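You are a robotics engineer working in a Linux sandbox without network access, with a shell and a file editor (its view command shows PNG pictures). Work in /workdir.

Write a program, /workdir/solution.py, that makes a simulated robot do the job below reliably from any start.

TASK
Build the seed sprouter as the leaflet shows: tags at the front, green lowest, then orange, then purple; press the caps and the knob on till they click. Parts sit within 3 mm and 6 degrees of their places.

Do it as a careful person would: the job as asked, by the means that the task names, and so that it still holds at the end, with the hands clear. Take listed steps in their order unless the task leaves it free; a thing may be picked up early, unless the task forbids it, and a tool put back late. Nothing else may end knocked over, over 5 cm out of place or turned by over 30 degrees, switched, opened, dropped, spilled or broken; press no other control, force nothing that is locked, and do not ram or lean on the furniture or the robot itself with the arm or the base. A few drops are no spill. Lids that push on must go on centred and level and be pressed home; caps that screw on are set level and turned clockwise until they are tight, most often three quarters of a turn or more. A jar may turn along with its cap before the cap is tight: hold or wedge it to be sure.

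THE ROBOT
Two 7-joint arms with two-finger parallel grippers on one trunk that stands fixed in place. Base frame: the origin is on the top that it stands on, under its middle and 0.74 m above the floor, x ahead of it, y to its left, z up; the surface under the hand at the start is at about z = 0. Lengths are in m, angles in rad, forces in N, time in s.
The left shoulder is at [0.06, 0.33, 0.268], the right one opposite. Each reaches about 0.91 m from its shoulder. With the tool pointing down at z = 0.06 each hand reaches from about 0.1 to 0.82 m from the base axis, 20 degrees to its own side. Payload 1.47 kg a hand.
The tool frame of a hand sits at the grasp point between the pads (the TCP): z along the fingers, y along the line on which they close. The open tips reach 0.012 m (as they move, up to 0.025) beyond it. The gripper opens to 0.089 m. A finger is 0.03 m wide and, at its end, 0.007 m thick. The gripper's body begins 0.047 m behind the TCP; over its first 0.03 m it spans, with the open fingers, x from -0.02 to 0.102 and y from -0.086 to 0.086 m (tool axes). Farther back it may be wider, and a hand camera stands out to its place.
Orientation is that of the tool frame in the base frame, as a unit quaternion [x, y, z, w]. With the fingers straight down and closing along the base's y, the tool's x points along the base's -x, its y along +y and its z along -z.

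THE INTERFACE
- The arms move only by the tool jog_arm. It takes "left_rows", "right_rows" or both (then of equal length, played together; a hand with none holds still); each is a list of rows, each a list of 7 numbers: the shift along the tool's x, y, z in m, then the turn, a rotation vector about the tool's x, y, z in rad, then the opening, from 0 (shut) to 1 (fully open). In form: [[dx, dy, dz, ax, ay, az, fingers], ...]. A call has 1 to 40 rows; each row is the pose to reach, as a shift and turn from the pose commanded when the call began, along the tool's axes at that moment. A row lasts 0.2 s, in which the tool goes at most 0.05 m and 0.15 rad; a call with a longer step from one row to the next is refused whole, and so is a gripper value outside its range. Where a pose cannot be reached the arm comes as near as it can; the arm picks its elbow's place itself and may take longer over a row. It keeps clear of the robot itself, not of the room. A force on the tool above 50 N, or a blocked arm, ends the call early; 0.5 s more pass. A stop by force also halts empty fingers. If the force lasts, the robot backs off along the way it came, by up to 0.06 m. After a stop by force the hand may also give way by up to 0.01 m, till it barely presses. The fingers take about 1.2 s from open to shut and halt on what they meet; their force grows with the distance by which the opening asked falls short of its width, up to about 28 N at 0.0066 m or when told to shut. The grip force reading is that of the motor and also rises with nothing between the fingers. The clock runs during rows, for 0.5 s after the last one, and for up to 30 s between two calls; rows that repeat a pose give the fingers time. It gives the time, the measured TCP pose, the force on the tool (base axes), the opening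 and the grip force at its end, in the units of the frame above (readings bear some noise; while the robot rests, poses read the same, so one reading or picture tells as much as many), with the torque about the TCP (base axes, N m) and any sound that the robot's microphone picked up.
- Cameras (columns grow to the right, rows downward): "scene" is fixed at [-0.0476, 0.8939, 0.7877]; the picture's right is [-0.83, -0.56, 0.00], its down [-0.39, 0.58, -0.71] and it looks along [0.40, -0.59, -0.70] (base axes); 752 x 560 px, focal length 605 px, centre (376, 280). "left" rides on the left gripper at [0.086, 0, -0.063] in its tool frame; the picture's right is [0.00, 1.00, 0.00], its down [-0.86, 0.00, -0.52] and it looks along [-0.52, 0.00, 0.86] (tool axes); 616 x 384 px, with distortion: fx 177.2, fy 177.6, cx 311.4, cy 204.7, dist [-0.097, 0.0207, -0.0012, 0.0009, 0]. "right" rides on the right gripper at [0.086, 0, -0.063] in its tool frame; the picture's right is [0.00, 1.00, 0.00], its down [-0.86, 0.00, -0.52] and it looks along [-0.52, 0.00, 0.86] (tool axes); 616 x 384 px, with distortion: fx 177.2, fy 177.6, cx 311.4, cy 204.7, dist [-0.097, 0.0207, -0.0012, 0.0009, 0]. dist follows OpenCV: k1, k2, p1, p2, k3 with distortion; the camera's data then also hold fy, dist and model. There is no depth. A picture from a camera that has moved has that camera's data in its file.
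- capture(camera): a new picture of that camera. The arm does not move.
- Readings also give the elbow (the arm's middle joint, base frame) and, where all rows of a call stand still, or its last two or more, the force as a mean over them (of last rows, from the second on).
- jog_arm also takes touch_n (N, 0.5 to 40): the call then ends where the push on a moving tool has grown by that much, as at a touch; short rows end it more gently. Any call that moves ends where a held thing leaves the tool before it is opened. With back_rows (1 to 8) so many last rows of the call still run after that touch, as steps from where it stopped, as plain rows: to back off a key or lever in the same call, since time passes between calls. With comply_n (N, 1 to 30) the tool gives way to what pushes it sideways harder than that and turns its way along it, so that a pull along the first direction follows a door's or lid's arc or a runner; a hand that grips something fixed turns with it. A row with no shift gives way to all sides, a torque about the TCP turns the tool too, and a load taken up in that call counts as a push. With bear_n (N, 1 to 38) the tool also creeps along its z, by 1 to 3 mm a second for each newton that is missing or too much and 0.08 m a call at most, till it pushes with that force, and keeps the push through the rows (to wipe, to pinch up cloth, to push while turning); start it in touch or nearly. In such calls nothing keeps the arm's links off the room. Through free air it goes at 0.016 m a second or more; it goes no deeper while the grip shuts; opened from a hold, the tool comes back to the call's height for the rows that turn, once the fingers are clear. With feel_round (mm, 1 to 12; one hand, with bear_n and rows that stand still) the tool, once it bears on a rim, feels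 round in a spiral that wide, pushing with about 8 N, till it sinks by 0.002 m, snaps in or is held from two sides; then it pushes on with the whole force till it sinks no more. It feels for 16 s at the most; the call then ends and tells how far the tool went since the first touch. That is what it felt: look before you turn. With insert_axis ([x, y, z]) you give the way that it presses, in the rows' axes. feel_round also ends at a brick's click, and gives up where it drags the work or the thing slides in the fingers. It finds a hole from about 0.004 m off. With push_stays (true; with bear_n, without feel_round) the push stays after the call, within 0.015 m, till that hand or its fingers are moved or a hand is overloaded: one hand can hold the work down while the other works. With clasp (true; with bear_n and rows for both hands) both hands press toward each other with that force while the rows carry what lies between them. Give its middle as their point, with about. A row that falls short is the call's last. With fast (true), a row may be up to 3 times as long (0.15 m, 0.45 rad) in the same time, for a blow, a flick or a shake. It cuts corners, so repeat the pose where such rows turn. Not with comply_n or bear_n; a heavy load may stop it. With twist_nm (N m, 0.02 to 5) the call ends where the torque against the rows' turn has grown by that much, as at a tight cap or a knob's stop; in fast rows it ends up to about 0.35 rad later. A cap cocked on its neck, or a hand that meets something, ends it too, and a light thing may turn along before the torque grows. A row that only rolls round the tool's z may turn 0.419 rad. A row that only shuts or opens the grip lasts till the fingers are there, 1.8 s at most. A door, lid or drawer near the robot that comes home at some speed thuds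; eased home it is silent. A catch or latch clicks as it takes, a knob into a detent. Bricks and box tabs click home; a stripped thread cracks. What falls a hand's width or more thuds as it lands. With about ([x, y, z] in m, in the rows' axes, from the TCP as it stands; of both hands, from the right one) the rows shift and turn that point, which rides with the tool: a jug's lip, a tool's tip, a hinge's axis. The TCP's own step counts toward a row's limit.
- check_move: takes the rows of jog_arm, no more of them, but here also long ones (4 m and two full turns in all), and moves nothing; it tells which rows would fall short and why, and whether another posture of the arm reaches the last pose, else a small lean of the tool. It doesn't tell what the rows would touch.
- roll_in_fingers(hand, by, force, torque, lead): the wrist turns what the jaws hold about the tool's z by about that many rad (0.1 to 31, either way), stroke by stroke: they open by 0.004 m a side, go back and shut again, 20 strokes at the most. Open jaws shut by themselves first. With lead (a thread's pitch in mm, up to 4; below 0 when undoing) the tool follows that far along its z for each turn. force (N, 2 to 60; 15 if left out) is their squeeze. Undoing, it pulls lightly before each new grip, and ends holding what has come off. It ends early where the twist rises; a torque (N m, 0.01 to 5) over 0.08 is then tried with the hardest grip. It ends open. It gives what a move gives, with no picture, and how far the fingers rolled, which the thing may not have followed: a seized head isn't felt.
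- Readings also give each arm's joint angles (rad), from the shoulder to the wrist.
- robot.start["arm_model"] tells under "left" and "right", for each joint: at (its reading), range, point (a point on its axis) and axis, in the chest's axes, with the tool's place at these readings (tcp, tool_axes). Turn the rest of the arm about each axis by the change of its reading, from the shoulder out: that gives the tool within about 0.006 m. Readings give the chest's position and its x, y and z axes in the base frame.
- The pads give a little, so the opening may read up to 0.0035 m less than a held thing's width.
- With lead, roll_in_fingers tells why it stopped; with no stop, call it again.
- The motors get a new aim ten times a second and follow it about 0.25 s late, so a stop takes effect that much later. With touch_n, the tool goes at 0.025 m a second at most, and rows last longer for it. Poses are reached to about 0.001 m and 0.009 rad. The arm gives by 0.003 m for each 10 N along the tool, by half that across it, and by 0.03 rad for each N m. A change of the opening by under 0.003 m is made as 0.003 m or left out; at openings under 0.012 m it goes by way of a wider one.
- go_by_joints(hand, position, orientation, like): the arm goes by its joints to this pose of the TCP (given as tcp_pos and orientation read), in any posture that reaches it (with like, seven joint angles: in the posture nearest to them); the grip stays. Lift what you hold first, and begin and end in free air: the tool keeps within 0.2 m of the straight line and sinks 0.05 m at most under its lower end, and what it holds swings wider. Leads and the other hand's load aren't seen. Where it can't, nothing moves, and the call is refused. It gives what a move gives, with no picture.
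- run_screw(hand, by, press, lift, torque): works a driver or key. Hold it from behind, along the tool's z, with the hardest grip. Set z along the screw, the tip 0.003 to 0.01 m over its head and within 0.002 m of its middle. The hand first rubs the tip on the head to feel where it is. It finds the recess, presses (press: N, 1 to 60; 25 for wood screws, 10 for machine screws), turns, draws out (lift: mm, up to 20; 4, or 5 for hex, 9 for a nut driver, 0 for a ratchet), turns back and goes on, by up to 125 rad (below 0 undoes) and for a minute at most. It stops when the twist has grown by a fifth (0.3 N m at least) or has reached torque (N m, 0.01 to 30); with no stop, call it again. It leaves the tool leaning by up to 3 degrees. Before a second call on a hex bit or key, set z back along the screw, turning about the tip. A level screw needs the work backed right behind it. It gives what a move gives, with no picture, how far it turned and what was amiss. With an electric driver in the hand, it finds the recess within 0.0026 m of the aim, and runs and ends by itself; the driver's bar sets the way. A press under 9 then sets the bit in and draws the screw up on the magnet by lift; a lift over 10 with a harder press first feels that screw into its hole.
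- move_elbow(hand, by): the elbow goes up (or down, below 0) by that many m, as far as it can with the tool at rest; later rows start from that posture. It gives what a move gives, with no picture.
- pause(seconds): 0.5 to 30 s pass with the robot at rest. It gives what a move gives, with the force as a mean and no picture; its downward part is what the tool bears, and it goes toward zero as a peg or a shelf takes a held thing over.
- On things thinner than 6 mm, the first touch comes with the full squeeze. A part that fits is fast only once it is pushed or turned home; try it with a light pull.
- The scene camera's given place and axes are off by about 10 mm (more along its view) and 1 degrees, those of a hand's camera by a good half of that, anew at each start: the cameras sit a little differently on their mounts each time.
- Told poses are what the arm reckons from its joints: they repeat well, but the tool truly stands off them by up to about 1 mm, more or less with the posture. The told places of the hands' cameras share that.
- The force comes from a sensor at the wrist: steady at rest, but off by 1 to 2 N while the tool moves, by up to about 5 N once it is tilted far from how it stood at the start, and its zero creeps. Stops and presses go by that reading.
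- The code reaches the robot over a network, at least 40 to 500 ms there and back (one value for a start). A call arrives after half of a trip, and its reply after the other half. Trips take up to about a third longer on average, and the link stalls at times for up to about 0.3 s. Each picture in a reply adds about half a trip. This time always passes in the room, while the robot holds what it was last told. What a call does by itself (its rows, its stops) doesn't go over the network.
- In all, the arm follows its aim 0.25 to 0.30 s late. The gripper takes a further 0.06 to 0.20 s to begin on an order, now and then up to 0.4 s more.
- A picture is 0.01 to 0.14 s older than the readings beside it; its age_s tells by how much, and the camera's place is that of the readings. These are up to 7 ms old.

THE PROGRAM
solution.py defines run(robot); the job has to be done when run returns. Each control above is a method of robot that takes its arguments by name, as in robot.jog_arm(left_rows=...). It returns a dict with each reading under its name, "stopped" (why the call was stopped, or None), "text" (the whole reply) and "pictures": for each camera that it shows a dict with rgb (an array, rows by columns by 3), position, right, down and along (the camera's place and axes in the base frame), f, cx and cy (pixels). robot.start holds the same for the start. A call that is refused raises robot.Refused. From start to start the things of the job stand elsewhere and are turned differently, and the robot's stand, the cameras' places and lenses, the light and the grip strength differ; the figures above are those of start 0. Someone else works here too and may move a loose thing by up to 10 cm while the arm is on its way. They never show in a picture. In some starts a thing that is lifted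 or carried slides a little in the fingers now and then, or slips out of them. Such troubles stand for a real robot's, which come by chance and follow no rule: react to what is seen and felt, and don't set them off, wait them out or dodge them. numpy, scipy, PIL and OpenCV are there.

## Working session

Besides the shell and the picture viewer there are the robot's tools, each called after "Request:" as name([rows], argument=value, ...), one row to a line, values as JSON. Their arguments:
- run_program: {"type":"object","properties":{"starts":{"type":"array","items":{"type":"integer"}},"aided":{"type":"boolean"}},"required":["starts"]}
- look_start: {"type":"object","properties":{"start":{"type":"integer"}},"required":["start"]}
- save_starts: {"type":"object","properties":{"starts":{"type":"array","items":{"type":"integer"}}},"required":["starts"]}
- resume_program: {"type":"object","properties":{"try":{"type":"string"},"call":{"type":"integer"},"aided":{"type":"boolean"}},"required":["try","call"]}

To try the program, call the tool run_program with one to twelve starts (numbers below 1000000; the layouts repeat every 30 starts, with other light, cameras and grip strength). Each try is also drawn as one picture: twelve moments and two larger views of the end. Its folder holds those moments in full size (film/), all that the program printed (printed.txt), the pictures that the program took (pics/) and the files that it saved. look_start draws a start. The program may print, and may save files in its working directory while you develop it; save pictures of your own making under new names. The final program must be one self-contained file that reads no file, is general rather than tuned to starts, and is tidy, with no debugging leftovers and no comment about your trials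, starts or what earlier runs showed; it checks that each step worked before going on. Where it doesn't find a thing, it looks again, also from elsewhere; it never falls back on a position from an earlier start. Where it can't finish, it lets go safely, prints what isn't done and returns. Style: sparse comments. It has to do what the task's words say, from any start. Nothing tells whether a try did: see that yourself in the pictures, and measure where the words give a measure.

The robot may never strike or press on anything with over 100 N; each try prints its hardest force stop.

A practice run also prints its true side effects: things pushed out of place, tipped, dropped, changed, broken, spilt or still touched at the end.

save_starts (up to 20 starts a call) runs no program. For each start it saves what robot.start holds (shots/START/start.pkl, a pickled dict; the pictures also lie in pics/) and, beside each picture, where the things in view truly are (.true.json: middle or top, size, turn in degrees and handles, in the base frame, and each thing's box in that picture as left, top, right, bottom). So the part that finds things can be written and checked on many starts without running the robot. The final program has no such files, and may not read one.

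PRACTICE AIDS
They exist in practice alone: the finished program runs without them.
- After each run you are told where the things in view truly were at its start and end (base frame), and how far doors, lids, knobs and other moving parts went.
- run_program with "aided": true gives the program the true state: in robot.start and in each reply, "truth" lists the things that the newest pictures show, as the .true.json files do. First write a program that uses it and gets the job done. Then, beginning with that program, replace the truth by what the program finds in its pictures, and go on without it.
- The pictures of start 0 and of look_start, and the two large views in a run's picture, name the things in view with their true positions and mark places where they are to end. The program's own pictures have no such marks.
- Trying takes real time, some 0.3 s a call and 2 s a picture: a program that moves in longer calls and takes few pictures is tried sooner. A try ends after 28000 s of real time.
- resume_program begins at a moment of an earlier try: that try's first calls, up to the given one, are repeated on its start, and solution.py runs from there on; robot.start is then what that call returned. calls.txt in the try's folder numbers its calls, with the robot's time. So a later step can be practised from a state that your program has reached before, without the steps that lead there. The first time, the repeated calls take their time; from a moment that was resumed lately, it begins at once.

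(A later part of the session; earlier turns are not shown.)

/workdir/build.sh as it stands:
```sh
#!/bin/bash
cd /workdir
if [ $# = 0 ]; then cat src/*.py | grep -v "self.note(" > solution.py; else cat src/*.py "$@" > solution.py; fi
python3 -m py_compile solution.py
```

```bash
cd /workdir && cat src/00_geom.py src/10_models.py src/20_vision.py | grep -v "self.note("
```

```text
"""Builds the three-storey seed sprouter. Poses are 4 x 4 matrices in the base frame."""
from collections import namedtuple
from contextlib import suppress
from functools import lru_cache
from itertools import product

import cv2
import numpy as np
from scipy.spatial.transform import Rotation

MM = 0.001
PI = np.pi
DEG = PI / 180
EX, EY, EZ = np.eye(3)
inv = np.linalg.inv
norm = np.linalg.norm


def wrap(angle, period=2 * PI):
    return (angle + period / 2) % period - period / 2


def shift(x=0.0, y=0.0, z=0.0):
    T = np.eye(4)
    T[:3, 3] = x, y, z
    return T


def turn(vector):
    T = np.eye(4)
    T[:3, :3] = cv2.Rodrigues(np.asarray(vector, float))[0]
    return T


def turn_about(point, vector):
    return shift(*point) @ turn(vector) @ shift(*-point)


def twist(v):
    return shift(*v[:3]) @ turn(v[3:6])


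def untwist(T):
    return np.r_[T[:3, 3], Rotation.from_matrix(T[:3, :3]).as_rotvec()]


def flat(x, y, z, yaw):
    return shift(x, y, z) @ turn(EZ * yaw)


def yaw_of(T):
    return np.arctan2(T[1, 0], T[0, 0])


def apply(T, points):
    return np.asarray(points) @ T[:3, :3].T + T[:3, 3]


def raised(T, height):
    return shift(z=height) @ T


def gap(A, B):
    v = untwist(inv(A) @ B)
    return norm(v[:3]), norm(v[3:])


def box(x0, x1, y0, y1, z0, z1):
    """Corners of a box whose bounds are given in mm."""
    return np.array([[x, y, z] for x in (x0, x1) for y in (y0, y1) for z in (z0, z1)]) * MM


def slab(half, z0, z1):
    return box(-half, half, -half, half, z0, z1)


def cylinder(radius, z0, z1, x=0.0, y=0.0):
    a = np.arange(32) * PI / 16
    return np.vstack([np.c_[x + radius * np.cos(a), y + radius * np.sin(a), np.full(32, z)]
                      for z in (z0, z1)]) * MM


# Colour changes met when crossing an edge from outside to inside.
PALE = np.array([-0.3, 0.3, 1.0])
MINT = np.array([-1.0, 0.8, 0.4])
GREEN = np.array([-1.0, 1.0, 0.0])
RED = np.array([0.5, -1.0, 0.0])
PURPLE = np.array([0.0, -1.0, 1.0])
ORANGE = np.array([0.8, 0.0, -1.2])
DARK = np.full(3, -1 / 3)


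def dots(xs, ys, zs):
    return np.array([[x, y, z] for x in xs for y in ys for z in zs]) * MM


def quartered(points):
    return [apply(turn(EZ * k * PI / 2), points) for k in range(4)]


def squares(halves, z):
    return np.vstack([side for h in halves
                      for side in quartered(dots(np.linspace(-h, h, h // 3 + 2)[1:], [h], [z]))])


def circles(radii, z, x=0.0, y=0.0):
    return np.vstack([cylinder(r, z, z, x, y)[:32:2] for r in radii])


class Kind:
    """Shape of a part; the origin is under its middle and its front faces -y.

    solids are boxes that fill it. bodies are convex pieces seen by their silhouette and marks
    flat figures on upward faces. paint tells which colour is seen where. front is the feature
    that shows which way it faces: its colour, points on it, points beside it and its normal.
    blank is where a plate lacks its colour. folds is the symmetry about z.
    """

    def __init__(self, name, solids, bodies=(), paint=(), marks=(), front=None, blank=None,
                 folds=1):
        self.name, self.bodies, self.marks = name, list(bodies), list(marks)
        self.paint, self.front, self.blank, self.folds = list(paint), front, blank, folds
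        self.middles = np.array([s.mean(0) for s in solids])
        self.halves = np.array([np.ptp(s, axis=0) / 2 for s in solids])
        self.corners = np.vstack(solids)
        self.height = self.corners[:, 2].max()
        self.radius = norm(self.corners[:, :2], axis=1).max()
        self.points = np.vstack([
            dots(*[np.linspace(a, b, int((b - a) / 20) + 2) for a, b in zip(s[0] / MM, s[-1] / MM)])
            for s in solids])


def walls(inner, outer, z0, z1):
    return [wall for a, b in ((inner, outer), (-outer, -inner))
            for wall in (box(a, b, -outer, outer, z0, z1), box(-outer, outer, a, b, z0, z1))]


def plate_kind(name, half, height, colour, contrast, blank):
    plate = box(-half, half, -1.5, 1.5, 0, height)
    paint = [(colour, dots(range(2 - half, half - 1, 3), [0], [height - 3]))]
    return Kind(name, [plate], [(plate, contrast)], paint, blank=blank, folds=2)


def round_kind(name, radius, height, colour, contrast):
    body = np.vstack([cylinder(radius, 1, height - 1), cylinder(radius - 1, 0, height)])
    paint = [(colour, cylinder(radius * 0.6, 3, height - 3)[::4])]
    return Kind(name, [slab(radius, 0, height)], [(body, contrast)], paint, folds=24)


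BASIN = Kind("basin", [slab(72, 0, 10), *walls(55, 64, 10, 46)],
             [(slab(64, 10, 46), GREEN), (slab(71.7, 1, 9.5), GREEN)],
             [("teal", squares([48, 55, 62], 28)), ("wood", squares([75, 81, 87], 28))],
             front=("pale", dots(range(-30, 31, 6), [-64], [20, 32]),
                    dots([-50, -43, 43, 50], [-64], [20, 32]), 0.5 * EZ - EY))
HOLDER = box(-20.5, 20.5, -83, -73.2, 8, 21)
TRAY = Kind("tray",
            [slab(53, 0, 4), *walls(55, 58, 6, 42), HOLDER,
             box(-20.5, 20.5, -75, -56, 8, 11), box(22, 30, 22, 30, 6, 21)],
            [(np.vstack([slab(58, 6, 42), slab(53, 0, 0)]), MINT), (HOLDER, PALE)],
            [("pale", squares([30, 46, 51, 56], 8)), ("pale", squares([46, 51, 56], 40)),
             ("wood", squares([63, 68, 73], 24))],
            marks=[(box(-17.4, 17.4, -79.8, -76.2, 21, 21), DARK)],
            front=("pale", dots(range(-18, 19, 6), [-81.4, -74.7], [21]),
                   dots([-34, -28, 28, 34], [-81.4, -74.7], [21]), EZ))
SIEVE = Kind("sieve", [slab(51, 0, 6), box(-1.5, 1.5, -49, 49, 6, 28)], [(slab(51, 4.5, 6), PALE)],
             [("white", squares([15, 35, 42, 48], 6)), ("wood", squares([55, 60, 65], 6))],
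             marks=[(cylinder(8.5, 6, 6, 26, 26), DARK)],
             front=("wood", circles([2, 4], 4, 26, 26), circles([13], 6, 26, 26), EZ))
LID = Kind("lid", [slab(58, 0, 10), slab(5, 10, 25)], [(slab(58, 6, 10), GREEN)],
           [("green", squares([15, 30, 48, 54], 9)), ("wood", squares([62, 67, 72], 9))],
           marks=[(bar, DARK) for y in (37, 43)
                  for bar in quartered(box(-20, 20, y - 1, y + 1, 10.2, 10.2))], folds=4)
DIVIDER = plate_kind("divider", 49, 22, "green", GREEN, dots([-1, 0, 1], [0], range(2, 9)))
TAGS = [plate_kind(colour + " tag", 17, 26, colour, contrast,
                   dots(range(-12, 13), [0], range(16, 22)))
        for colour, contrast in (("green", GREEN), ("orange", ORANGE), ("purple", PURPLE))]
CAP = round_kind("cap", 7.3, 24, "red", RED)
KNOB = round_kind("knob", 12, 24, "white", PALE)
ROUND = CAP, KNOB
PLATES = DIVIDER, *TAGS
LARGE = TRAY, SIEVE, LID
SLOTS = (40, -40, 0)
# The rack's solid goes on into the table, so that depth in it counts from its top.
RACK = Kind("rack", [box(-113, 63.5, -55, 55, -13, 13)],
            paint=[("wood", dots(range(-110, 61, 10), [-60, -20, 20, 60], [19]))])
SPROUTER = Kind("sprouter", [box(-60, 60, -83, 60, 0, 165)])
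LEAN = turn(-EX * 30 * DEG)
LEAFLET = Kind("leaflet", [box(-212, 212, 15 * k, 175, 26 * k, 26 * k + 28) for k in range(10)],
               [(apply(LEAN, box(-210, 210, 0, 0, 3, 297)), PALE)],
               [("white", apply(LEAN, dots(range(-204, 205, 8), [0], [10, 60]))),
                ("wood", dots(range(-204, 205, 8), [-8, -16], [0])),
                ("wood", dots([-222, -232, 222, 232], range(0, 50, 8), [0]))])


class Thing:
    """A part in the room; base is the thing that carries it, or itself."""

    def __init__(self, kind, pose, fallen=False):
        self.kind, self.pose, self.base = kind, pose, self
        self.fallen, self.astray, self.checked = fallen, False, False
        self.failed, self.guesses = [], []
        self.setbacks = self.doubts = self.drags = 0

    @property
    def middle(self):
        return apply(self.pose, EZ * self.kind.height / 2)

    @property
    def stubborn(self):
        """After several setbacks with a small part, every other try makes do with less."""
        return self.kind not in LARGE and self.setbacks > 2 and self.setbacks % 2 == 0


class Boxes:
    """The solids of some things, for distance and line-of-sight queries."""

    def __init__(self, things):
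        frames = [inv(t.pose @ shift(*m)) for t in things for m in t.kind.middles]
        self.frames = np.array(frames).reshape(-1, 4, 4)
        self.halves = np.array([h for t in things for h in t.kind.halves]).reshape(-1, 1, 3)

    def local(self, points):
        return points @ self.frames[:, :3, :3].transpose(0, 2, 1) + self.frames[:, None, :3, 3]

    def distance(self, points):
        d = abs(self.local(points)) - self.halves
        return (norm(np.maximum(d, 0), axis=2) + np.minimum(d.max(2), 0)).min(0, initial=1.0)

    def floor(self, points):
        """Height of the highest broad solid under or over each point."""
        over = (abs(self.local(points)) < self.halves + 2 * MM)[..., :2].all(2)
        tops = inv(self.frames)[:, 2, 3:] + self.halves[..., 2]
        return (tops * over * (self.halves[..., :2].min(2) > 0.03)).max(0, initial=0.0)

    def hide(self, eye, points, grow):
        start = self.local(eye[None])
        way = self.local(points) - start + 1e-12
        halves = np.maximum(self.halves + grow, 1e-5)
        a, b = (-halves - start) / way, (halves - start) / way
        enter, leave = np.minimum(a, b).max(2), np.maximum(a, b).min(2)
        return ((enter < leave) & (leave > 0) & (enter < 1)).any(0)


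ON_TABLE = np.array([0.02, 0.02, 1e-6, 1e-6, 1e-6, 0.2])
EDGE_ON = np.array([2e-5, 0.02, 1e-6, 1e-6, 1e-6, 0.2])
AT_REST = np.array([0.02, 0.02, 1e-6, 1e-6, 1e-6, 0.003])
ANY_WAY = np.array([0.02, 0.02, 0.02, 0.2, 0.2, 0.2])
UNSEEN = 0.35
WOOD = np.array([0, -0.39, -0.87])
MOUNT_ERROR = np.array([0.006, 0.006, 0.008, 0.012, 0.012, 0.012])


def ramp(x, zero, one):
    return np.clip((x - zero) / (one - zero), 0, 1)


def white_balance(rgb):
    """Gains that take out a camera's colour cast, judged by the wood in its picture."""
    logs = np.log(np.float32(rgb) + 8).reshape(-1, 3)
    red, green, blue = logs.T
    wood = logs[(red > 4.3) & (abs(red - green - 0.5) < 0.38) & (green - blue > 0.25)]
    cast = np.median(np.vstack([wood - wood[:, :1], WOOD]), 0) - WOOD
    return np.exp(0.85 * (cast.max() - cast))


def colour_maps(image):
    red, green, blue = np.log(image + 8).transpose(2, 0, 1)
    g, b, tint = green - red, blue - red, green - blue
    wood = ramp(g, -0.12, -0.22) * ramp(g, -0.75, -0.6) * ramp(tint, 0.1, 0.22)
    light = image.max(2) / np.median(np.append(image[..., 0][wood > 0.9], 170))
    plain = ramp(g, -0.22, -0.12) * ramp(g, 0.2, 0.1) * ramp(b, -0.55, -0.38)
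    orange = ramp(tint, 0.4, 0.6) * ramp(image @ ORANGE / np.exp(0.35 * red), 11, 14.5)
    maps = {"wood": wood,
            "pale": ramp(g, -0.25, -0.15) * ramp(g, 0.25, 0.15) * ramp(light, 0.35, 0.65),
            "white": plain * ramp(light, 0.85, 1.1),
            "green": ramp(g, -0.15, 0.02) * ramp(tint, 0.3, 0.45),
            "teal": ramp(g, -0.02, 0.08) * ramp(tint, 0.6, 0.45) * ramp(light, 1.05, 0.85),
            "red": ramp(g, -0.7, -0.9) * ramp(b, -0.75, -1.0),
            "purple": ramp(g, -0.3, -0.45) * ramp(tint, 0.1, -0.15),
            "orange": cv2.morphologyEx(orange, cv2.MORPH_CLOSE, np.ones((7, 7)))}
    return {name: np.float32(values) for name, values in maps.items()}


def sample(image, uv, method=cv2.INTER_LINEAR):
    return cv2.remap(image, np.float32(uv), None, method)


def lever(frame, points, gradient):
    """How a measure with this gradient changes when the points move by a twist in frame."""
    g = gradient @ frame[:3, :3]
    return np.c_[g, np.cross(apply(inv(frame), points), g)]


class Shot:
    """A hand camera's picture; free marks the pixels that the robot does not cover."""

    def __init__(self, picture, arm, links):
        self.arm = arm
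        self.told = np.eye(4)
        self.told[:3] = np.transpose([picture[k] for k in ("right", "down", "along", "position")])
        self.lens = np.array([[picture["f"], 0, picture["cx"] - 0.5],
                              [0, picture["fy"], picture["cy"] - 0.5], [0, 0, 1]])
        self.dist = np.array(picture["dist"])
        balanced = np.minimum(picture["rgb"] * arm.gains, 255)
        self.image = cv2.GaussianBlur(np.float32(balanced), (0, 0), 0.6)
        self.colours = colour_maps(self.image)
        self.free = self.uncovered(arm.hand(arm.pose)[:-2], links)

    def uncovered(self, hand, links):
        rows, columns = self.image.shape[:2]
        uv = np.dstack(np.meshgrid(np.arange(0.5, columns, 2), np.arange(0.5, rows, 2)))
        rays = cv2.undistortPoints(uv.reshape(-1, 1, 2), self.lens, self.dist)[:, 0]
        rays = np.c_[rays, np.ones(len(rays))]
        rays /= norm(rays, axis=1, keepdims=True)

        def covered(balls, grow):
            centres = apply(inv(self.pose), balls[:, :3])
            along = np.maximum(rays @ centres.T, 0)
            inside = along ** 2 - (centres ** 2).sum(1) + (balls[:, 3] + grow) ** 2
            entry = np.where(inside > 0, along - np.sqrt(abs(inside)), 9).min(1)
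            hit = (entry < 9) & (apply(self.pose, rays * entry[:, None])[:, 2] > 0)
            hit = hit.reshape(uv.shape[:2])
            return cv2.resize(np.uint8(hit), (columns, rows), interpolation=cv2.INTER_NEAREST)

        fingers = cv2.dilate(covered(hand, 0.012) & (self.image.max(2) < 40), np.ones((5, 5)))
        free = np.float32((fingers | covered(hand, 0.002) | covered(links, -0.005)) == 0)
        free[:3] = free[-45:] = free[:, :3] = free[:, -3:] = 0
        return free

    @property
    def pose(self):
        return self.told @ twist(self.arm.mount)

    @property
    def eye(self):
        return self.pose[:3, 3]

    def project(self, points):
        q = apply(inv(self.pose), points)
        x, y = (np.clip(q[..., k] / np.maximum(q[..., 2], 1e-6), -5, 5) for k in (0, 1))
        k1, k2, p1, p2, k3 = self.dist
        r = x * x + y * y
        scale = 1 + r * (k1 + r * (k2 + r * k3)) + 2 * (p1 * y + p2 * x)
        bent = np.stack([x * scale + p2 * r, y * scale + p1 * r], -1)
        return bent @ self.lens[:2, :2] + self.lens[:2, 2]

    def outline(self, corners):
        """Points along the silhouette of a convex body, and its direction at each."""
        q = apply(inv(self.pose), corners)
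        if q[:, 2].min() < 0.01:
            return np.zeros((2, 0, 3))
        a = corners[cv2.convexHull(np.float32(q[:, :2] / q[:, 2:]), returnPoints=False)[:, 0]]
        b = np.roll(a, -1, axis=0)
        lengths = np.minimum(norm(self.project(b) - self.project(a), axis=1), 160) + 1e-9
        along = np.arange(1.5, lengths.sum(), 3)
        side = np.searchsorted(lengths.cumsum(), along)
        rest = (lengths.cumsum()[side] - along) / lengths[side]
        return b[side] - (b - a)[side] * rest[:, None], (b - a)[side]

    def edges(self, thing, own, others, radius):
        """The thing's edge points in view: gradient and offset (px) to the picture's edges."""
        eye = self.eye
        close = radius <= 3 and norm(thing.middle - eye) < 0.25
        pieces = []
        for figures, depth in ((thing.kind.bodies, 2), (thing.kind.marks * int(close), 1)):
            for corners, contrast in figures:
                points, ways = self.outline(apply(thing.pose, corners))
                keep = ~own.hide(eye, eye + (points - eye) * depth, -0.6 * MM)
                pieces.append(np.c_[points, ways, np.tile(contrast, (len(points), 1))][keep])
        pieces = np.vstack(pieces + [np.zeros((0, 9))])
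        if len(pieces):
            free = sample(self.free, self.project(pieces[None, :, :3]))[0] > 0.99
            pieces = pieces[free & ~others.hide(eye, pieces[:, :3], MM)]
        if not len(pieces):
            return None
        points, ways, contrast = np.hsplit(pieces, 3)
        uv = self.project(points)
        outward = (self.project(points + 1e-3 * ways) - uv)[:, ::-1] * [1, -1]
        outward /= norm(outward, axis=1, keepdims=True) + 1e-12
        steps = np.arange(-radius - 1, radius + 1.01, 0.25)
        across = uv[:, None] + steps[:, None] * outward[:, None]
        profile = sample(self.image, across, cv2.INTER_CUBIC)
        rise = np.einsum("nsc,nc->ns", profile[:, :-4] - profile[:, 4:], contrast)
        before, at, after, steps = rise[:, :-2], rise[:, 1:-1], rise[:, 2:], steps[3:-3]
        peak = (at >= np.maximum(before, after)) & (at > 6)
        merit = peak * at * np.exp(-0.5 * (steps / radius) ** 2)
        best = np.arange(len(points)), merit.argmax(1)
        bend = np.minimum(before - 2 * at + after, -1e-6)[best]
        offset = steps[best[1]] + 0.125 * (before - after)[best] / bend
        gradient = np.transpose([((self.project(points + 1e-5 * e) - uv) * outward).sum(1) / 1e-5
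                                 for e in np.eye(3)])
        return points, gradient, np.where(merit[best] > 0, offset, 1e3)


def move_group(group, T):
    for thing in group:
        thing.pose = T @ thing.pose


def adjust(groups, shots, scene, radii, freedom=ON_TABLE, frame=None, arms=()):
    """Fit rigid groups of things, and the camera mounts of arms, to the edges in the shots.

    Returns the share of each group's visible outline that lies on an edge.
    """
    sigma = np.concatenate([freedom] * len(groups) + [MOUNT_ERROR] * len(arms))
    total = np.concatenate([np.zeros(6 * len(groups))] + [arm.mount for arm in arms])
    for radius in radii:
        frames = [shift(*g[0].middle) if frame is None else frame for g in groups]
        rows = [np.zeros((0, len(sigma) + 2))]
        for k, thing in [(k, thing) for k, group in enumerate(groups) for thing in group]:
            others = Boxes([t for t in {*scene, *groups[k]} if t is not thing])
            own = Boxes([t for t in groups[k] if len(t.kind.bodies + t.kind.marks) > 1])
            for shot in shots:
                found = shot.edges(thing, own, others, radius)
                if not found:
                    continue
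                points, gradient, offset = found
                block = np.zeros((len(points), len(sigma) // 6, 6))
                block[:, k] = lever(frames[k], points, gradient)
                if shot.arm in arms:
                    mount = len(groups) + arms.index(shot.arm)
                    block[:, mount] = -lever(shot.pose, points, gradient)
                rows.append(np.c_[block.reshape(len(points), -1), offset, np.full(len(points), k)])
        rows = np.vstack(rows)
        J, offset, owner = rows[:, :-2], rows[:, -2], rows[:, -1]
        step = np.zeros(len(sigma))
        for scale in radius * np.array([0.8, 0.5, 0.35, 0.25, 0.25]):
            weight = (offset < 100) / (1 + ((J @ step - offset) / scale) ** 2)
            step = np.linalg.solve(J.T * weight @ J + np.diag(sigma ** -2.0),
                                   J.T @ (weight * offset) - total / sigma ** 2)
        total += step
        for group, F, v in zip(groups, frames, step.reshape(-1, 6)):
            move_group(group, F @ twist(v) @ inv(F))
        for arm, v in zip(arms, step.reshape(-1, 6)[len(groups):]):
            arm.mount = arm.mount + v
    agrees = abs(J @ step - offset) < 1.0
    return [agrees[owner == k].sum() / ((owner == k).sum() + 2) for k in range(len(groups))]


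def blend(shots, weights, colour, points):
    maps = [1 - s.colours[colour[4:]] if colour.startswith("not ") else s.colours[colour]
            for s in shots]
    values = [sample(m, shot.project(points)) for m, shot in zip(maps, shots)]
    return (np.einsum("s...,s...", weights, values) + 1e-3 * UNSEEN) / (np.sum(weights, 0) + 1e-3)


def steepness(shot, points, facing=EZ):
    way = shot.eye - points
    cosine = np.maximum(way @ facing / norm(way, axis=-1), 0)
    return sample(shot.free, shot.project(points)) * cosine ** 6


def coverage(shots, boxes, colour, points, facing=EZ):
    """How much of these points is seen in that colour."""
    weights = [steepness(s, points[None], facing) * ~boxes.hide(s.eye, points, -0.6 * MM)
               for s in shots]
    return blend(shots, weights, colour, points[None]).mean()


def paint_of(group):
    """Colours and where they are to be seen; small parts stand out against what they lie on."""
    first = group[0]
    # From afar, the orange tag cannot be told from the rack's wood.
    group = [t for t in group if t.kind is not TAGS[1]] if first.kind is RACK else [first]
    paint = [(colour, apply(t.pose, points)) for t in group for colour, points in t.kind.paint]
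    if len(paint) == 1 and first.kind is not RACK:
        colour, points = paint[0]
        around = first.middle + dots(range(-60, 61, 3), range(-60, 61, 3), [0])
        around = around[abs(Boxes(group).distance(around) - 5 * MM) < 3 * MM]
        paint += [(colour, 2 * first.middle - points),
                  ("not " + colour if first.fallen else "wood", around)]
    return [(colour, np.vstack([p for c, p in paint if c == colour])) for colour in dict(paint)]


class Chart:
    """Shots laid over the table and the supports on it and blended, steep views counting most."""

    def __init__(self, shots, boxes, middle, reach, cell, supports=()):
        self.shots, self.cell, self.layers = shots, cell, {}
        xs, ys = (np.arange(m - r, m + r, cell) for m, r in zip(middle, reach))
        self.grid = np.stack(np.meshgrid(xs, ys, [0.0], indexing="ij"), -1)[:, :, 0]
        self.grid[..., 2] = Boxes(supports).floor(self.grid.reshape(-1, 3)).reshape(len(xs), -1)
        coarse = self.grid[2::4, 2::4] + 0.01 * EZ
        self.open = [cv2.resize(np.float32(~boxes.hide(s.eye, coarse.reshape(-1, 3), 0))
                                .reshape(coarse.shape[:2]), (len(ys), len(xs))) for s in shots]

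    def layer(self, colour, z):
        if (colour, z) not in self.layers:
            points = self.grid + z * EZ
            weights = [steepness(s, points) * seen for s, seen in zip(self.shots, self.open)]
            self.layers[colour, z] = np.float32(blend(self.shots, weights, colour, points))
        return self.layers[colour, z]

    def match(self, colour, points):
        n = int(abs(points[:, :2]).max() / self.cell) + 1
        cells, levels = np.int32(np.round(points[:, :2] / self.cell)) + n, points[:, 2].round(2)
        score = 0
        for level in np.unique(levels):
            kernel = np.zeros((2 * n + 1, 2 * n + 1), np.float32)
            np.add.at(kernel, tuple(cells[levels == level].T), 1 / len(points))
            layer = self.layer(colour, points[levels == level, 2].mean().round(3))
            score = score + cv2.filter2D(layer, -1, kernel, borderType=cv2.BORDER_CONSTANT)
        return score

    def peaks(self, group, count):
        """The level moves that bring a group onto the places which look most like it."""
        home, paint = shift(*-group[0].middle[:2]), paint_of(group)
        step, span = {CAP: (30, 180), KNOB: (45, 180), RACK: (4, 360), LEAFLET: (4, 360),
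                      **dict.fromkeys(PLATES, (6, 180))}.get(group[0].kind, (6, 90))
        turns = [turn(EZ * yaw * DEG) @ home for yaw in wrap(np.arange(0, span, step), span)]
        scores = np.prod([[self.match(c, apply(T, p)) for T in turns] for c, p in paint], 0)
        best, found = scores.max(0), []
        for _ in range(count):
            i, j = np.unravel_index(best.argmax(), best.shape)
            if best[i, j] > 0.05:
                found.append(shift(*self.grid[i, j]) @ turns[scores[:, i, j].argmax()])
            best[norm(self.grid - self.grid[i, j], axis=2) < max(group[0].kind.radius, 0.018)] = 0
        return found
```

```bash
cd /workdir && cat src/40_motion.py src/50_finding.py | grep -v "self.note("
```

```text
def tool_down(x, y, z, camera_side):
    return flat(x, y, z, camera_side) @ DOWN


class Room:
    """What stands on the table, and how the arms get around it."""

    def __init__(self, robot):
        self.robot = robot
        self.arms = [Arm(robot, "left"), Arm(robot, "right")]
        self.things = []

    def other(self, arm):
        return self.arms[arm is self.arms[0]]

    def obstacles(self, *ignored, extra=()):
        skip = ignored + tuple(arm.held for arm in self.arms)
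        return Boxes([t for t in self.things if t not in skip] + [POLE, *extra])

    def clearance(self, arm, q, boxes, T=None, opening=None, load=None):
        """Least room around an arm and its load, leaving out the other arm's moving links."""
        reached, links = arm.forward(q)
        T = reached if T is None else T
        load = np.zeros((0, 4)) if load is None else np.c_[apply(T, load), np.zeros(len(load))]
        balls = np.vstack([links[3:], arm.hand(T, opening), load])
        room = np.minimum(boxes.distance(balls[:, :3]), balls[:, 2]) - balls[:, 3]
        hand = np.vstack([arm.hand(T, FULL_OPENING), load])
        own = np.vstack([arm.column, links[:3] - [0, 0, 0, 0.025]])
        return min(room.min(), ball_gap(hand, own) - 0.017,
                   ball_gap(links[6:], arm.stand) + 0.02,
                   ball_gap(np.vstack([links[3:], hand]), self.other(arm).stand) - 0.017)

    def escape(self, arm, T):
        """The way out from a column so near that only wide open fingers keep clear of it."""
        for owner in self.arms:
            if ball_gap(arm.hand(T, 0.03), owner.column) < 0.028:
                away = (T[:3, 3] - owner.shoulder) * [1, 1, 0]
                return shift(*0.025 * away / norm(away))
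        return None

    def waypoints(self, arm, goal, limit):
        """Postures to pass after the start and before the goal, the plainest choices first."""
        def above(T, z, pull, swing):
            inward = np.r_[(arm.shoulder - T[:3, 3])[:2], 0]
            T = shift(*np.cross(inward, EZ) * swing / norm(inward)) @ raised(T, max(z - T[2, 3], 0))
            for share in np.linspace(pull, 1, 6):
                found = arm.posture(shift(*inward * (1 - 0.4 / norm(inward)) * share) @ T)
                if found and found[1] < limit:
                    return [found[0]]
            return []

        yield [], []
        for swing, pull, z in product((0, 0.1, -0.1), (0, 1), (0.14, 0.2, 0.26, 0.32, 0.38)):
            yield [above(T, z, pull, swing) if swing or pull or T[2, 3] < z else []
                   for T in (arm.pose, goal)]

    def route(self, arm, goal):
        """Joint angles along a clear way to goal."""
        end = arm.posture(goal)
        if end is None:
            raise Blocked("the %s arm cannot reach that far" % arm.side)
        boxes, load = self.obstacles(), arm.load
        rooms = np.array([self.clearance(arm, q, boxes, load=load) for q in (arm.q, end[0])])
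        ends = np.array([arm.pose[:3, 3], goal[:3, 3]])

        def clear(q, margin):
            away = norm(arm.forward(q)[0][:3, 3] - ends, axis=1)
            need = min(margin, *(rooms - 4 * MM + 4 * margin * away))
            return self.clearance(arm, q, boxes, load=load) >= need

        rolls, margins = (None, 0.5, 1, 0), [0.015] if arm.held else [0.03, 0.012]
        for roll_at, margin in [*product(rolls, margins), *product(rolls, [0.005])]:
            for first, last in self.waypoints(arm, goal, end[1] + 1.5):
                out, back, way = [arm.q] + first, last + [end[0]], []
                if roll_at is not None:
                    q = out[-1] + roll_at * (back[0] - out[-1])
                    out += [np.r_[q[:6], out[-1][6]], np.r_[q[:6], back[0][6]]]
                for a, b in zip(out + back, out[1:] + back):
                    length = gap(arm.forward(a)[0], arm.forward(b)[0])[0]
                    n = int(max(abs(b - a).max() / 0.12, length / 0.03)) + 1
                    way += list(np.linspace(a, b, n + 1)[1:])
                if all(clear(q, margin) for q in way):
                    return way
        raise Blocked("no clear way for the %s arm" % arm.side)

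    def make_way(self, arm, postures):
        """Swing the other arm aside if it stands near these postures of arm."""
        other = self.other(arm)
        swept = np.vstack([arm.balls(q) for q in postures])
        best, choice = ball_gap(swept, other.balls(other.q)[3:]), None
        for bearing in np.array([0, 25, 45, 65, 85]) * DEG * other.outward:
            if best > (0.09 if choice is None else 0.16):
                break
            x, y = other.shoulder[:2] + 0.38 * np.array([np.cos(bearing), np.sin(bearing)])
            roll = np.clip(other.q[6] * other.signs[6], -2, 2)
            T = tool_down(x, y, 0.34, bearing - roll)
            room = ball_gap(swept, other.balls(other.posture(T)[0])[3:])
            if room > best + 0.01:
                best, choice = room, T
        if choice is not None:
            self.drive(other, self.route(other, choice), choice)

    def drive(self, arm, way, goal):
        stops = [arm.forward(q)[0] for q in way[:-1]] + [goal]
        arm.follow(path([arm.aim, *stops], 0.045, 0.14))
        if norm(arm.forward(arm.q)[1][3] - arm.forward(way[-1])[1][3]) > 0.06:
            with suppress(self.robot.Refused):
                arm.read(self.robot.go_by_joints(
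                    hand=arm.side, position=goal[:3, 3].tolist(), like=way[-1].tolist(),
                    orientation=Rotation.from_matrix(goal[:3, :3]).as_quat().tolist()))
                arm.aim = arm.pose

    def travel(self, arm, goal, then=()):
        """Go to goal; then names tool poses that are to follow from there."""
        way = self.route(arm, goal)
        later = [found[0] for found in map(arm.posture, then) if found]
        self.make_way(arm, way[::-2] + later)
        self.drive(arm, way, goal)


CAMERA = np.array([0.086, 0, -0.063])
# The room is unknown beyond the table, so a hand looks from no farther out than this.
OVERHANG = 0.08
TABLE = (0.52, 0.0), (0.6, 0.95)
OVERVIEWS = [(0.4, 0.48, -65), (0.55, 0.3, 0), (0.24, 0.06, 30), (0.58, 0.06, -160)]
SCAN = [(x, y * way) for x, way in ((0.2, 1), (0.47, -1), (0.75, 1))
        for y in (-0.6, -0.2, 0.2, 0.6)]
KIT = [LEAFLET, BASIN, LID] + [SIEVE] * 3 + [TRAY] * 3 + [RACK, KNOB] + [CAP] * 3
NUDGES = {LEAFLET: [shift(way * x * MM) for x in (20, 40, 60, 80) for way in (1, -1)],
          **dict.fromkeys((TRAY, CAP), [turn(EZ * way * 30 * DEG) for way in (1, -1)])}


def lying(kind):
    return shift(0, -kind.height / 2, kind.halves[0, 1]) @ turn(-EX * PI / 2)


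def reversed_pose(kind, pose):
    return pose @ shift(z=kind.height) @ turn(EY * PI)


def alike(kind, pose):
    folds = min(kind.folds, 12)
    return [pose @ turn(EZ * 2 * PI * k / folds) for k in range(folds)]


def y_down(kind, pose):
    return min(alike(kind, pose), key=lambda T: round(T[2, 1], 2))


def unpacked(kind):
    """A thing as it comes, with all that stands in it."""
    group = [Thing(kind, lying(kind) if kind is CAP else np.eye(4))]
    if kind is RACK:
        group += [Thing(DIVIDER, shift(0, y * MM, 6 * MM)) for y in SLOTS]
        group += [Thing(tag, shift(-0.087, y * MM, 6 * MM)) for tag, y in zip(TAGS, SLOTS)]
    for thing in group:
        thing.base = group[0]
    return group


def apart(thing, boxes):
    """Whether the cores of a thing's solids lie outside the boxes."""
    return boxes.distance(apply(thing.pose, thing.kind.middles)).min() > 0


def surfaced(kind, pose, boxes):
    """A lying part's pose, lifted out of what it lies on."""
    points = apply(pose, kind.corners)
    depth = boxes.floor(points) - points[:, 2]
    return pose if upright(pose) else raised(pose, depth[depth < 5 * MM].max(initial=0))


def all_turns(T):
    """Downward tool orientations all round, those like T first."""
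    return [tool_down(0, 0, 0, yaw_of(T) + k * PI / 4) for k in (0, 1, -1, 2, -2, 3, -3, 4)]


def table_outline(chart, parts):
    """The hull of the wood that surrounds the parts."""
    wood = cv2.erode(np.uint8(chart.layer("wood", 0.0) > 0.8), np.ones((3, 3))) > 0
    used = Boxes(parts).distance(chart.grid.reshape(-1, 3)).reshape(wood.shape) < 0.05
    labels = cv2.connectedComponents(np.uint8(wood | used))[1]
    top = wood & (labels == np.bincount(labels[wood]).argmax())
    return cv2.convexHull(np.float32(chart.grid[top][:, :2]))


class Finder(Room):
    """Keeps the room's things where the hand cameras see them."""

    def shoot(self, arm, reply=None):
        picture = (reply or self.robot.capture(camera=arm.side))["pictures"][arm.side]
        other = self.other(arm)
        return Shot(picture, arm, np.vstack([arm.forward(arm.q)[1], arm.column,
                                             other.balls(other.q), other.column]))

    @property
    def basin(self):
        return next(t for t in self.things if t.kind is BASIN)

    def group(self, thing):
        return [t for t in self.things if t.base is thing.base]

    def rest(self, group):
        return [t for t in self.things if t not in group] + [POLE]

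    def on_table(self, point):
        """How far a point lies inside the table's edge."""
        return cv2.pointPolygonTest(self.table, (float(point[0]), float(point[1])), True)

    def off_columns(self, point):
        return all(norm((point - arm.shoulder)[:2]) > COLUMN + 5 * MM for arm in self.arms)

    def vacant(self, point, scene):
        return self.off_columns(point) and Boxes(scene).distance([point * [1, 1, 0]])[0] > 3 * MM

    def face(self, thing, shots, scene):
        """Turn a square part's front to where it is seen; returns whether that was plain."""
        colour, on, beside, facing = thing.kind.front
        poses, seen = [thing.pose @ turn(EZ * k * PI / 2) for k in range(4)], []
        for T in poses:
            boxes = Boxes(scene + [Thing(thing.kind, T)] * (thing.kind is not SIEVE))
            there, around = (coverage(shots, boxes, colour, apply(T, points), T[:3, :3] @ facing)
                             for points in (on, beside))
            seen.append(there * (1 - around))
        thing.pose = poses[np.argmax(seen)]
        return max(seen) - sorted(seen)[-2] > 0.4

    def rate(self, group, shots, scene, radii=(6, 3, 2), freedom=ON_TABLE):
        """Fit a group to the shots; 0 unless its edges and colours are there."""
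        support = adjust([group], shots, scene, radii, freedom)[0]
        paint = [coverage(shots, Boxes(scene), *entry) for entry in paint_of(group)]
        if group[0].kind in PLATES or group[0].kind is not group[-1].kind is BASIN:
            paint = paint[:1] * 2
        outlined = support > (0.3 if group[0].kind is CAP and min(paint) > 0.55 else 0.55)
        coloured = min(sorted(paint)[-2:]) > (0.25 if support > 0.85 else 0.42)
        return support * np.mean(paint) if outlined and coloured else 0

    def search(self, group, chart, moves, scene):
        """Put a group on the best of these places, if it is seen at any."""
        trials, middle = [], shift(*group[0].middle)
        for T in moves:
            if not self.vacant(apply(T, group[0].middle), scene):
                continue
            for nudge in [np.eye(4), *NUDGES.get(group[0].kind, [])]:
                move = T @ middle @ nudge @ inv(middle)
                trial = [Thing(t.kind, move @ t.pose) for t in group]
                if trial[0].kind.front:
                    adjust([trial], chart.shots, scene, (8, 4))
                if trial[-1].kind in (TRAY, SIEVE):
                    self.face(trial[0], chart.shots, scene)
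                quality = self.rate(trial, chart.shots, scene)
                if quality and self.vacant(trial[0].middle, scene):
                    trials.append((quality, trial))
                    break
        quality, trial = max(trials, key=lambda entry: entry[0], default=(0, []))
        for thing, found in zip(group, trial if quality else []):
            thing.pose = found.pose
        return quality

    def viewpoint(self, arm, point, turns, heights, angles=(9, 20, 32, 45)):
        """The first free tool pose whose camera sees point from that high and that far aside."""
        boxes = self.obstacles()
        for height, angle, T in product(heights, angles, turns):
            sight = CAMERA + height * np.array([-np.tan(angle * DEG), 0, 1])
            T = shift(*(point - apply(T, sight))) @ T
            found = arm.posture(T)
            if (found and found[1] < 2.5
                    and min(map(self.on_table, (T[:3, 3], apply(T, CAMERA)))) > -OVERHANG
                    and self.clearance(arm, found[0], boxes, load=arm.load) > 0.02
                    and not boxes.hide(apply(T, CAMERA), point[None] + 0.03 * EZ, 0)[0]):
                return T
        return None

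    def overlook(self, x, y):
        """A picture of that part of the table from high above, if an arm gets there."""
        point = np.array([x, y, 0.02])
        for arm in sorted(self.arms, key=lambda arm: norm(arm.shoulder - point) + bool(arm.held)):
            T = self.viewpoint(arm, point, all_turns(arm.pose), [0.37], (15, 28, 40, 50))
            if T is not None:
                with suppress(Blocked):
                    self.travel(arm, T)
                    return self.shoot(arm)
        return None

    def scan(self, hints, ignored=(), supports=()):
        """Charts of the table, at the hinted places first and then all over."""
        places = sorted(SCAN, key=lambda place: norm(place - hints[0])) if hints else SCAN
        for place in [*hints, *places]:
            shot = self.on_table(place) > -0.25 and self.overlook(*place)
            if shot:
                yield Chart([shot], Boxes(self.rest(ignored)), place, [0.33] * 2, 3 * MM, supports)

    def circle(self, arm, point, yaw, heights):
        """Close pictures of a point from those of its four sides that the arm gets to."""
        sides = [tool_down(0, 0, 0, yaw + k * PI / 2) for k in range(4)]
        outward = np.cross(point - arm.shoulder, EZ)
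        views = [self.viewpoint(arm, point, [T, turn(0.5 * outward) @ T], heights, (33, 24))
                 for T in sides]
        shots = []
        for T in sorted([T for T in views if T is not None],
                        key=lambda T: -arm.posture(T)[0][6] * np.sign(arm.q[6])):
            with suppress(Blocked):
                self.travel(arm, T)
                shots.append(self.shoot(arm))
        return shots

    def all_round(self, thing, middle):
        """Close pictures of a part from the handier arm and, if those are few, from the other."""
        near, shots = 0.2 if thing.kind in LARGE else 0.16, []
        yaw = (thing.setbacks + 1) // 3 * 35 * DEG
        for arm in sorted(self.arms, key=lambda arm: arm.strain(middle)):
            if len(shots) < 2 and not arm.held:
                arm.opening = FULL_OPENING
                shots += self.circle(arm, middle, yaw, (near, near + 0.05, near + 0.1))
        return shots

    def settle(self, kind, guess, shots, scene):
        """Fits of a part near guess, lying level or leaning on something, each with its merit."""
        middle, boxes = Thing(kind, guess).middle, Boxes(scene)
        leans = product((0.3, 0.6, 0.95), yaw_of(guess) + np.arange(8) * PI / 4)
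        for tilt, way in [(None, 0), (0, 0), *leans]:
            T = turn_about(middle, (tilt or 0) * about_z(way)[:, 0]) @ guess
            sunk = apply(guess, kind.corners)[:, 2].min() - apply(T, kind.corners)[:, 2].min()
            trial = Thing(kind, raised(T, sunk), fallen=True)
            freedom = ON_TABLE if tilt is None else ANY_WAY
            adjust([[trial]], shots, scene, (14, 9, 6, 4)[kind not in LARGE:], freedom)
            if kind.front:
                self.face(trial, shots, scene)
            merit = self.rate([trial], shots, scene, (3, 2, 2), freedom)
            points = apply(trial.pose, kind.points)
            slot = 4 * MM * on_edge(trial)
            if tilt is None:
                possible = apart(trial, boxes) or gap(guess, trial.pose)[0] < 3 * MM
                yield 1.12 * merit * possible, trial
            elif min(boxes.distance(points).min() + slot, points[:, 2].min()) > -4.5 * MM:
                yield merit * apart(trial, boxes), trial

    def likely_poses(self, thing, chart, count):
        """Where a chart suggests that a single part lies, the likeliest first."""
        kind, scene, found = thing.kind, self.rest([thing]), []
        attitudes = [np.eye(4)] if kind in LARGE else [np.eye(4), lying(kind)]
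        shapes = [Thing(kind, T, fallen=True) for T in attitudes]
        poses = [T @ shape.pose for shape in shapes for T in chart.peaks([shape], count)]
        poses = [T for T in poses if self.off_columns(Thing(kind, T).middle)]
        twins = [t.middle for t in scene if t.kind is kind]
        poses = [T for T in poses if all(norm(Thing(kind, T).middle - m) > 0.012 for m in twins)]
        for T in thing.guesses + poses:
            trial = Thing(kind, T, fallen=True)
            looks = np.prod([coverage(chart.shots, Boxes(scene), *p) for p in paint_of([trial])])
            found.append((looks * adjust([[trial]], chart.shots, scene, (4, 2, 2))[0], T))
        found.sort(key=lambda entry: -entry[0])
        return [T for looks, T in found
                if looks > (0.06 if self.on_table(T[:2, 3]) > -0.03 else 0.4)][:3]

    def examine(self, thing, guess, supports):
        """Check from several sides whether and how a part lies at about that pose."""
        kind, scene, middle = thing.kind, self.rest([thing]), Thing(thing.kind, guess).middle
        shots = self.all_round(thing, middle)
        if not shots:
            return False
        for other in [t for t in scene if t.base is t and t.kind in (RACK, *LARGE)]:
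            if Boxes([other]).distance(middle[None])[0] < kind.radius + 0.02:
                self.measure(other, shots)
        boxes = Boxes(scene)
        chart = Chart(shots, boxes, middle, [kind.radius + 0.04] * 2, 1.5 * MM, supports)
        poses = [guess, *self.likely_poses(thing, chart, 1)[:2]]
        poses += [T for T in thing.guesses if gap(T, guess)[0] < 0.04]
        if kind in LARGE:
            lifted = (raised(guess, z) for z in np.arange(0.02, 0.2, 5 * MM))
            poses += [T for T in lifted if boxes.distance(apply(T, kind.points)).min() > 0][:1]
        merit, trial = max((fit for T in poses for fit in self.settle(kind, T, shots, scene)),
                           key=lambda fit: fit[0])
        if merit:
            thing.pose = surfaced(kind, y_down(kind, trial.pose), boxes)
        return merit > 0

    def sightings(self, thing, supports):
        """Poses at which a single part seems to lie, from one pass over the table."""
        seen = []
        for chart in self.scan([thing.middle[:2]], [thing], supports):
            for pose in self.likely_poses(thing, chart, 8):
                middle = Thing(thing.kind, pose).middle
                if all(norm(middle - point) > 0.02 for point in seen):
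                    seen.append(middle)
                    yield pose

    def find_part(self, thing):
        """Search for a single part, which may have toppled or come to lie on something."""
        supports = [t for t in self.things if thing.kind not in LARGE and t.kind is not LEAFLET]
        thing.fallen, thing.astray, thing.checked = True, True, False
        thing.pose = shift(*thing.middle[:2])
        for _ in range(2):
            for pose in self.sightings(thing, supports):
                if self.examine(thing, pose, supports):
                    thing.astray = False
                    return
            thing.setbacks += 3
        raise Lost("the %s is nowhere to be seen" % thing.kind.name)

    def find_again(self, thing):
        """Search the table for a thing, together with what it stands in."""
        if thing.base.kind not in (BASIN, RACK):
            return self.find_part(thing)
        group, shown = self.group(thing), self.shown_by(thing)
        trial = [Thing(t.kind, t.pose) for t in shown]
        nearby = [shift(*way) for way in dots(range(-100, 101, 20), range(-100, 101, 20), [0])]
        for chart in self.scan([thing.middle[:2]], group):
            if self.search(trial, chart, chart.peaks(trial, 6) + nearby, self.rest(group)):
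                return move_group(group, trial[0].pose @ inv(shown[0].pose))
        raise Lost("the %s is nowhere to be seen" % thing.base.kind.name)

    def enter(self, group, chart, moves):
        found = self.search(group, chart, moves, self.rest(group))
        if found:
            self.things += group
        return found

    def overview(self):
        shots = [self.shoot(arm, self.robot.start) for arm in self.arms]
        for arm in self.arms:
            arm.move(raised(arm.aim, max(0.34 - arm.aim[2, 3], 0)))
        for arm in self.arms:
            views = [tool_down(x, y * arm.outward, 0.33, side * DEG * arm.outward)
                     for x, y, side in OVERVIEWS]
            for T in sorted(views, key=lambda T: -arm.posture(T)[0][6] * np.sign(arm.q[6])):
                self.travel(arm, T)
                shots.append(self.shoot(arm))
        return shots

    def take_stock(self, shots):
        """Enter what the overview shows; returns the groups it misses and places to try."""
        chart = Chart(shots, Boxes([POLE]), *TABLE, 5 * MM)
        plain = [Thing(kind, T) for kind in (BASIN, LID, SIEVE)
                 for T in chart.peaks(unpacked(kind), KIT.count(kind))]
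        adjust([[t] for t in plain], shots, plain + [POLE], (8, 6, 4, 3, 2, 2), arms=self.arms)
        missing, hints = [], []
        for kind in dict.fromkeys(KIT):
            if kind in (LEAFLET, BASIN, RACK):
                chart = Chart(shots, self.obstacles(), *TABLE, (8 if kind is LEAFLET else 4) * MM)
            moves = chart.peaks(unpacked(kind), 2 * KIT.count(kind) + 2)
            groups = [unpacked(kind) for _ in range(KIT.count(kind))]
            groups = [g for g in groups if not self.enter(g, chart, moves)]
            boxes = self.obstacles()
            places = [T[:2, 3] for T in moves if boxes.distance(T[None, :3, 3])[0] > 0.01]
            missing, hints = missing + groups, hints + places[:2 * len(groups)]
        return missing, hints

    def study_basin(self, shots):
        """Look at the basin from all sides, for its label and the cameras' exact mounts."""
        basin = self.basin
        close = [shot for arm in self.arms
                 for shot in self.circle(arm, basin.middle, yaw_of(basin.pose), (0.19, 0.24, 0.3))]
        plain = [[t] for t in self.things if t.kind in (BASIN, LID, SIEVE)]
        adjust(plain, shots + close, self.rest([]), (6, 3, 2, 2), arms=self.arms)
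        self.face(basin, shots + close, self.rest([basin]))

    def survey(self):
        shots = self.overview()
        missing, hints = self.take_stock(shots)
        self.table = table_outline(Chart(shots, self.obstacles(), *TABLE, 0.01),
                                   [t for t in self.things if t.kind is not LEAFLET])
        for chart in self.scan(hints) if missing else ():
            missing = [g for g in missing if not self.enter(g, chart, chart.peaks(g, 6))]
            if not missing:
                break
        if missing:
            raise Trouble("not found: " + ", ".join(g[0].kind.name for g in missing))
        self.study_basin(shots)

    def shown_by(self, thing):
        """The members by which a thing's group is recognised."""
        group = self.group(thing)
        return [t for t in group if t.kind in (BASIN, TRAY, LID)][::-1] or group

    def refine(self, thing, shot):
        """Correct a thing's group by a close picture; False if it is not seen where expected."""
        group, shown = self.group(thing), self.shown_by(thing)
        trial = [Thing(t.kind, t.pose) for t in shown]
        freedom = [AT_REST if thing.kind is BASIN else ON_TABLE]
        if on_edge(thing):
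            freedom = EDGE_ON, flat(*thing.middle, yaw_of(thing.pose))
        support = adjust([trial], [shot], self.rest(group), (5, 3, 2, 2), *freedom)[0]
        if (support < (0.3 if thing.kind is CAP else 0.5)
                or norm(trial[0].middle - shown[0].middle) > 5 * MM):
            return False
        move_group(group, trial[0].pose @ inv(shown[0].pose))
        return True

    def measure(self, thing, shots):
        """Fit a thing's group to pictures; False if it is not seen near its place."""
        group, shown, fits = self.group(thing), self.shown_by(thing), []
        freedom = AT_REST if thing.fallen and on_edge(thing) else ON_TABLE
        for way in (0 * EX, EX, -EX, EY, -EY):
            trial = [Thing(t.kind, shift(*way * 0.01) @ t.pose, t.fallen) for t in shown]
            merit = self.rate(trial, shots, self.rest(group), (7, 4, 2, 2), freedom)
            fits.append((merit, trial[0].pose))
            if merit > 0.75 or len(group) > 1:
                break
        merit, pose = max(fits, key=lambda fit: fit[0])
        if merit:
            move_group(group, pose @ inv(shown[0].pose))
        return merit > 0

    def locate(self, arm, thing, turns, angles=(9, 20, 32, 45), near=None):
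        """Measure a thing from close above, searching for it if it is no longer there."""
        thing = thing if thing.base.kind is RACK else self.shown_by(thing)[0]
        arm.opening = arm.opening if arm.held else FULL_OPENING
        near = near or (0.2 if thing.kind.radius > 0.03 else 0.15)
        heights = near, near + 0.02, near + 0.05, near + 0.12
        for look, yaw in enumerate((0, 0, 0, PI, PI, PI / 2, -PI / 2)):
            T = self.viewpoint(arm, thing.middle, [turn(EZ * yaw) @ T for T in turns], heights,
                               angles[look % 2:])
            if T is None:
                T = self.viewpoint(arm, thing.middle, all_turns(turns[0])[look:], heights)
            if T is None:
                raise Blocked("no view of the " + thing.kind.name)
            self.travel(arm, T)
            shot = self.shoot(arm)
            if self.measure(thing, [shot]):
                return shot
            if look % 2:
                self.find_again(thing)
        raise Trouble("the %s cannot be made out" % thing.kind.name)

    def gone(self, thing, shot):
        """Whether a picture shows bare table, and no outline, where a thing close by should be."""
        trial = [Thing(t.kind, t.pose) for t in self.shown_by(thing)]
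        points, scene = paint_of(trial)[0][1], self.rest(self.group(thing))
        seen = (steepness(shot, points[None])[0] > 0.02) & ~Boxes(scene).hide(shot.eye, points, 0)
        bare = sample(shot.colours["wood"], shot.project(points[None]))[0]
        return (norm((thing.middle - shot.eye)[:2]) < 0.25 and seen.mean() > 0.4
                and bare[seen].mean() > 0.1 and adjust([trial], [shot], scene, (5, 3, 2))[0] < 0.4)

    def mind_neighbours(self, shot, but=None):
        """If a large thing in the picture has left its place, find it and give up the plan."""
        for thing in self.things:
            if (thing.kind in (BASIN, *LARGE) and thing.base is thing is not but
                    and thing.doubts < 3 and self.gone(thing, shot)):
                arm = min(self.arms, key=lambda arm: arm.strain(thing.middle))
                thing.doubts += 1
                self.locate(arm, thing, all_turns(arm.pose))
                raise Trouble("a %s close by had to be found again" % thing.kind.name)
```

```bash
cd /workdir && ./build.sh && awk 'length>100' solution.py; grep -n "note\|open(\|pickle\|truth" solution.py; wc -l solution.py; cp solution.py solution_068.py; rm -rf src_068; cp -r src src_068
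```

```text
1935 solution.py
```

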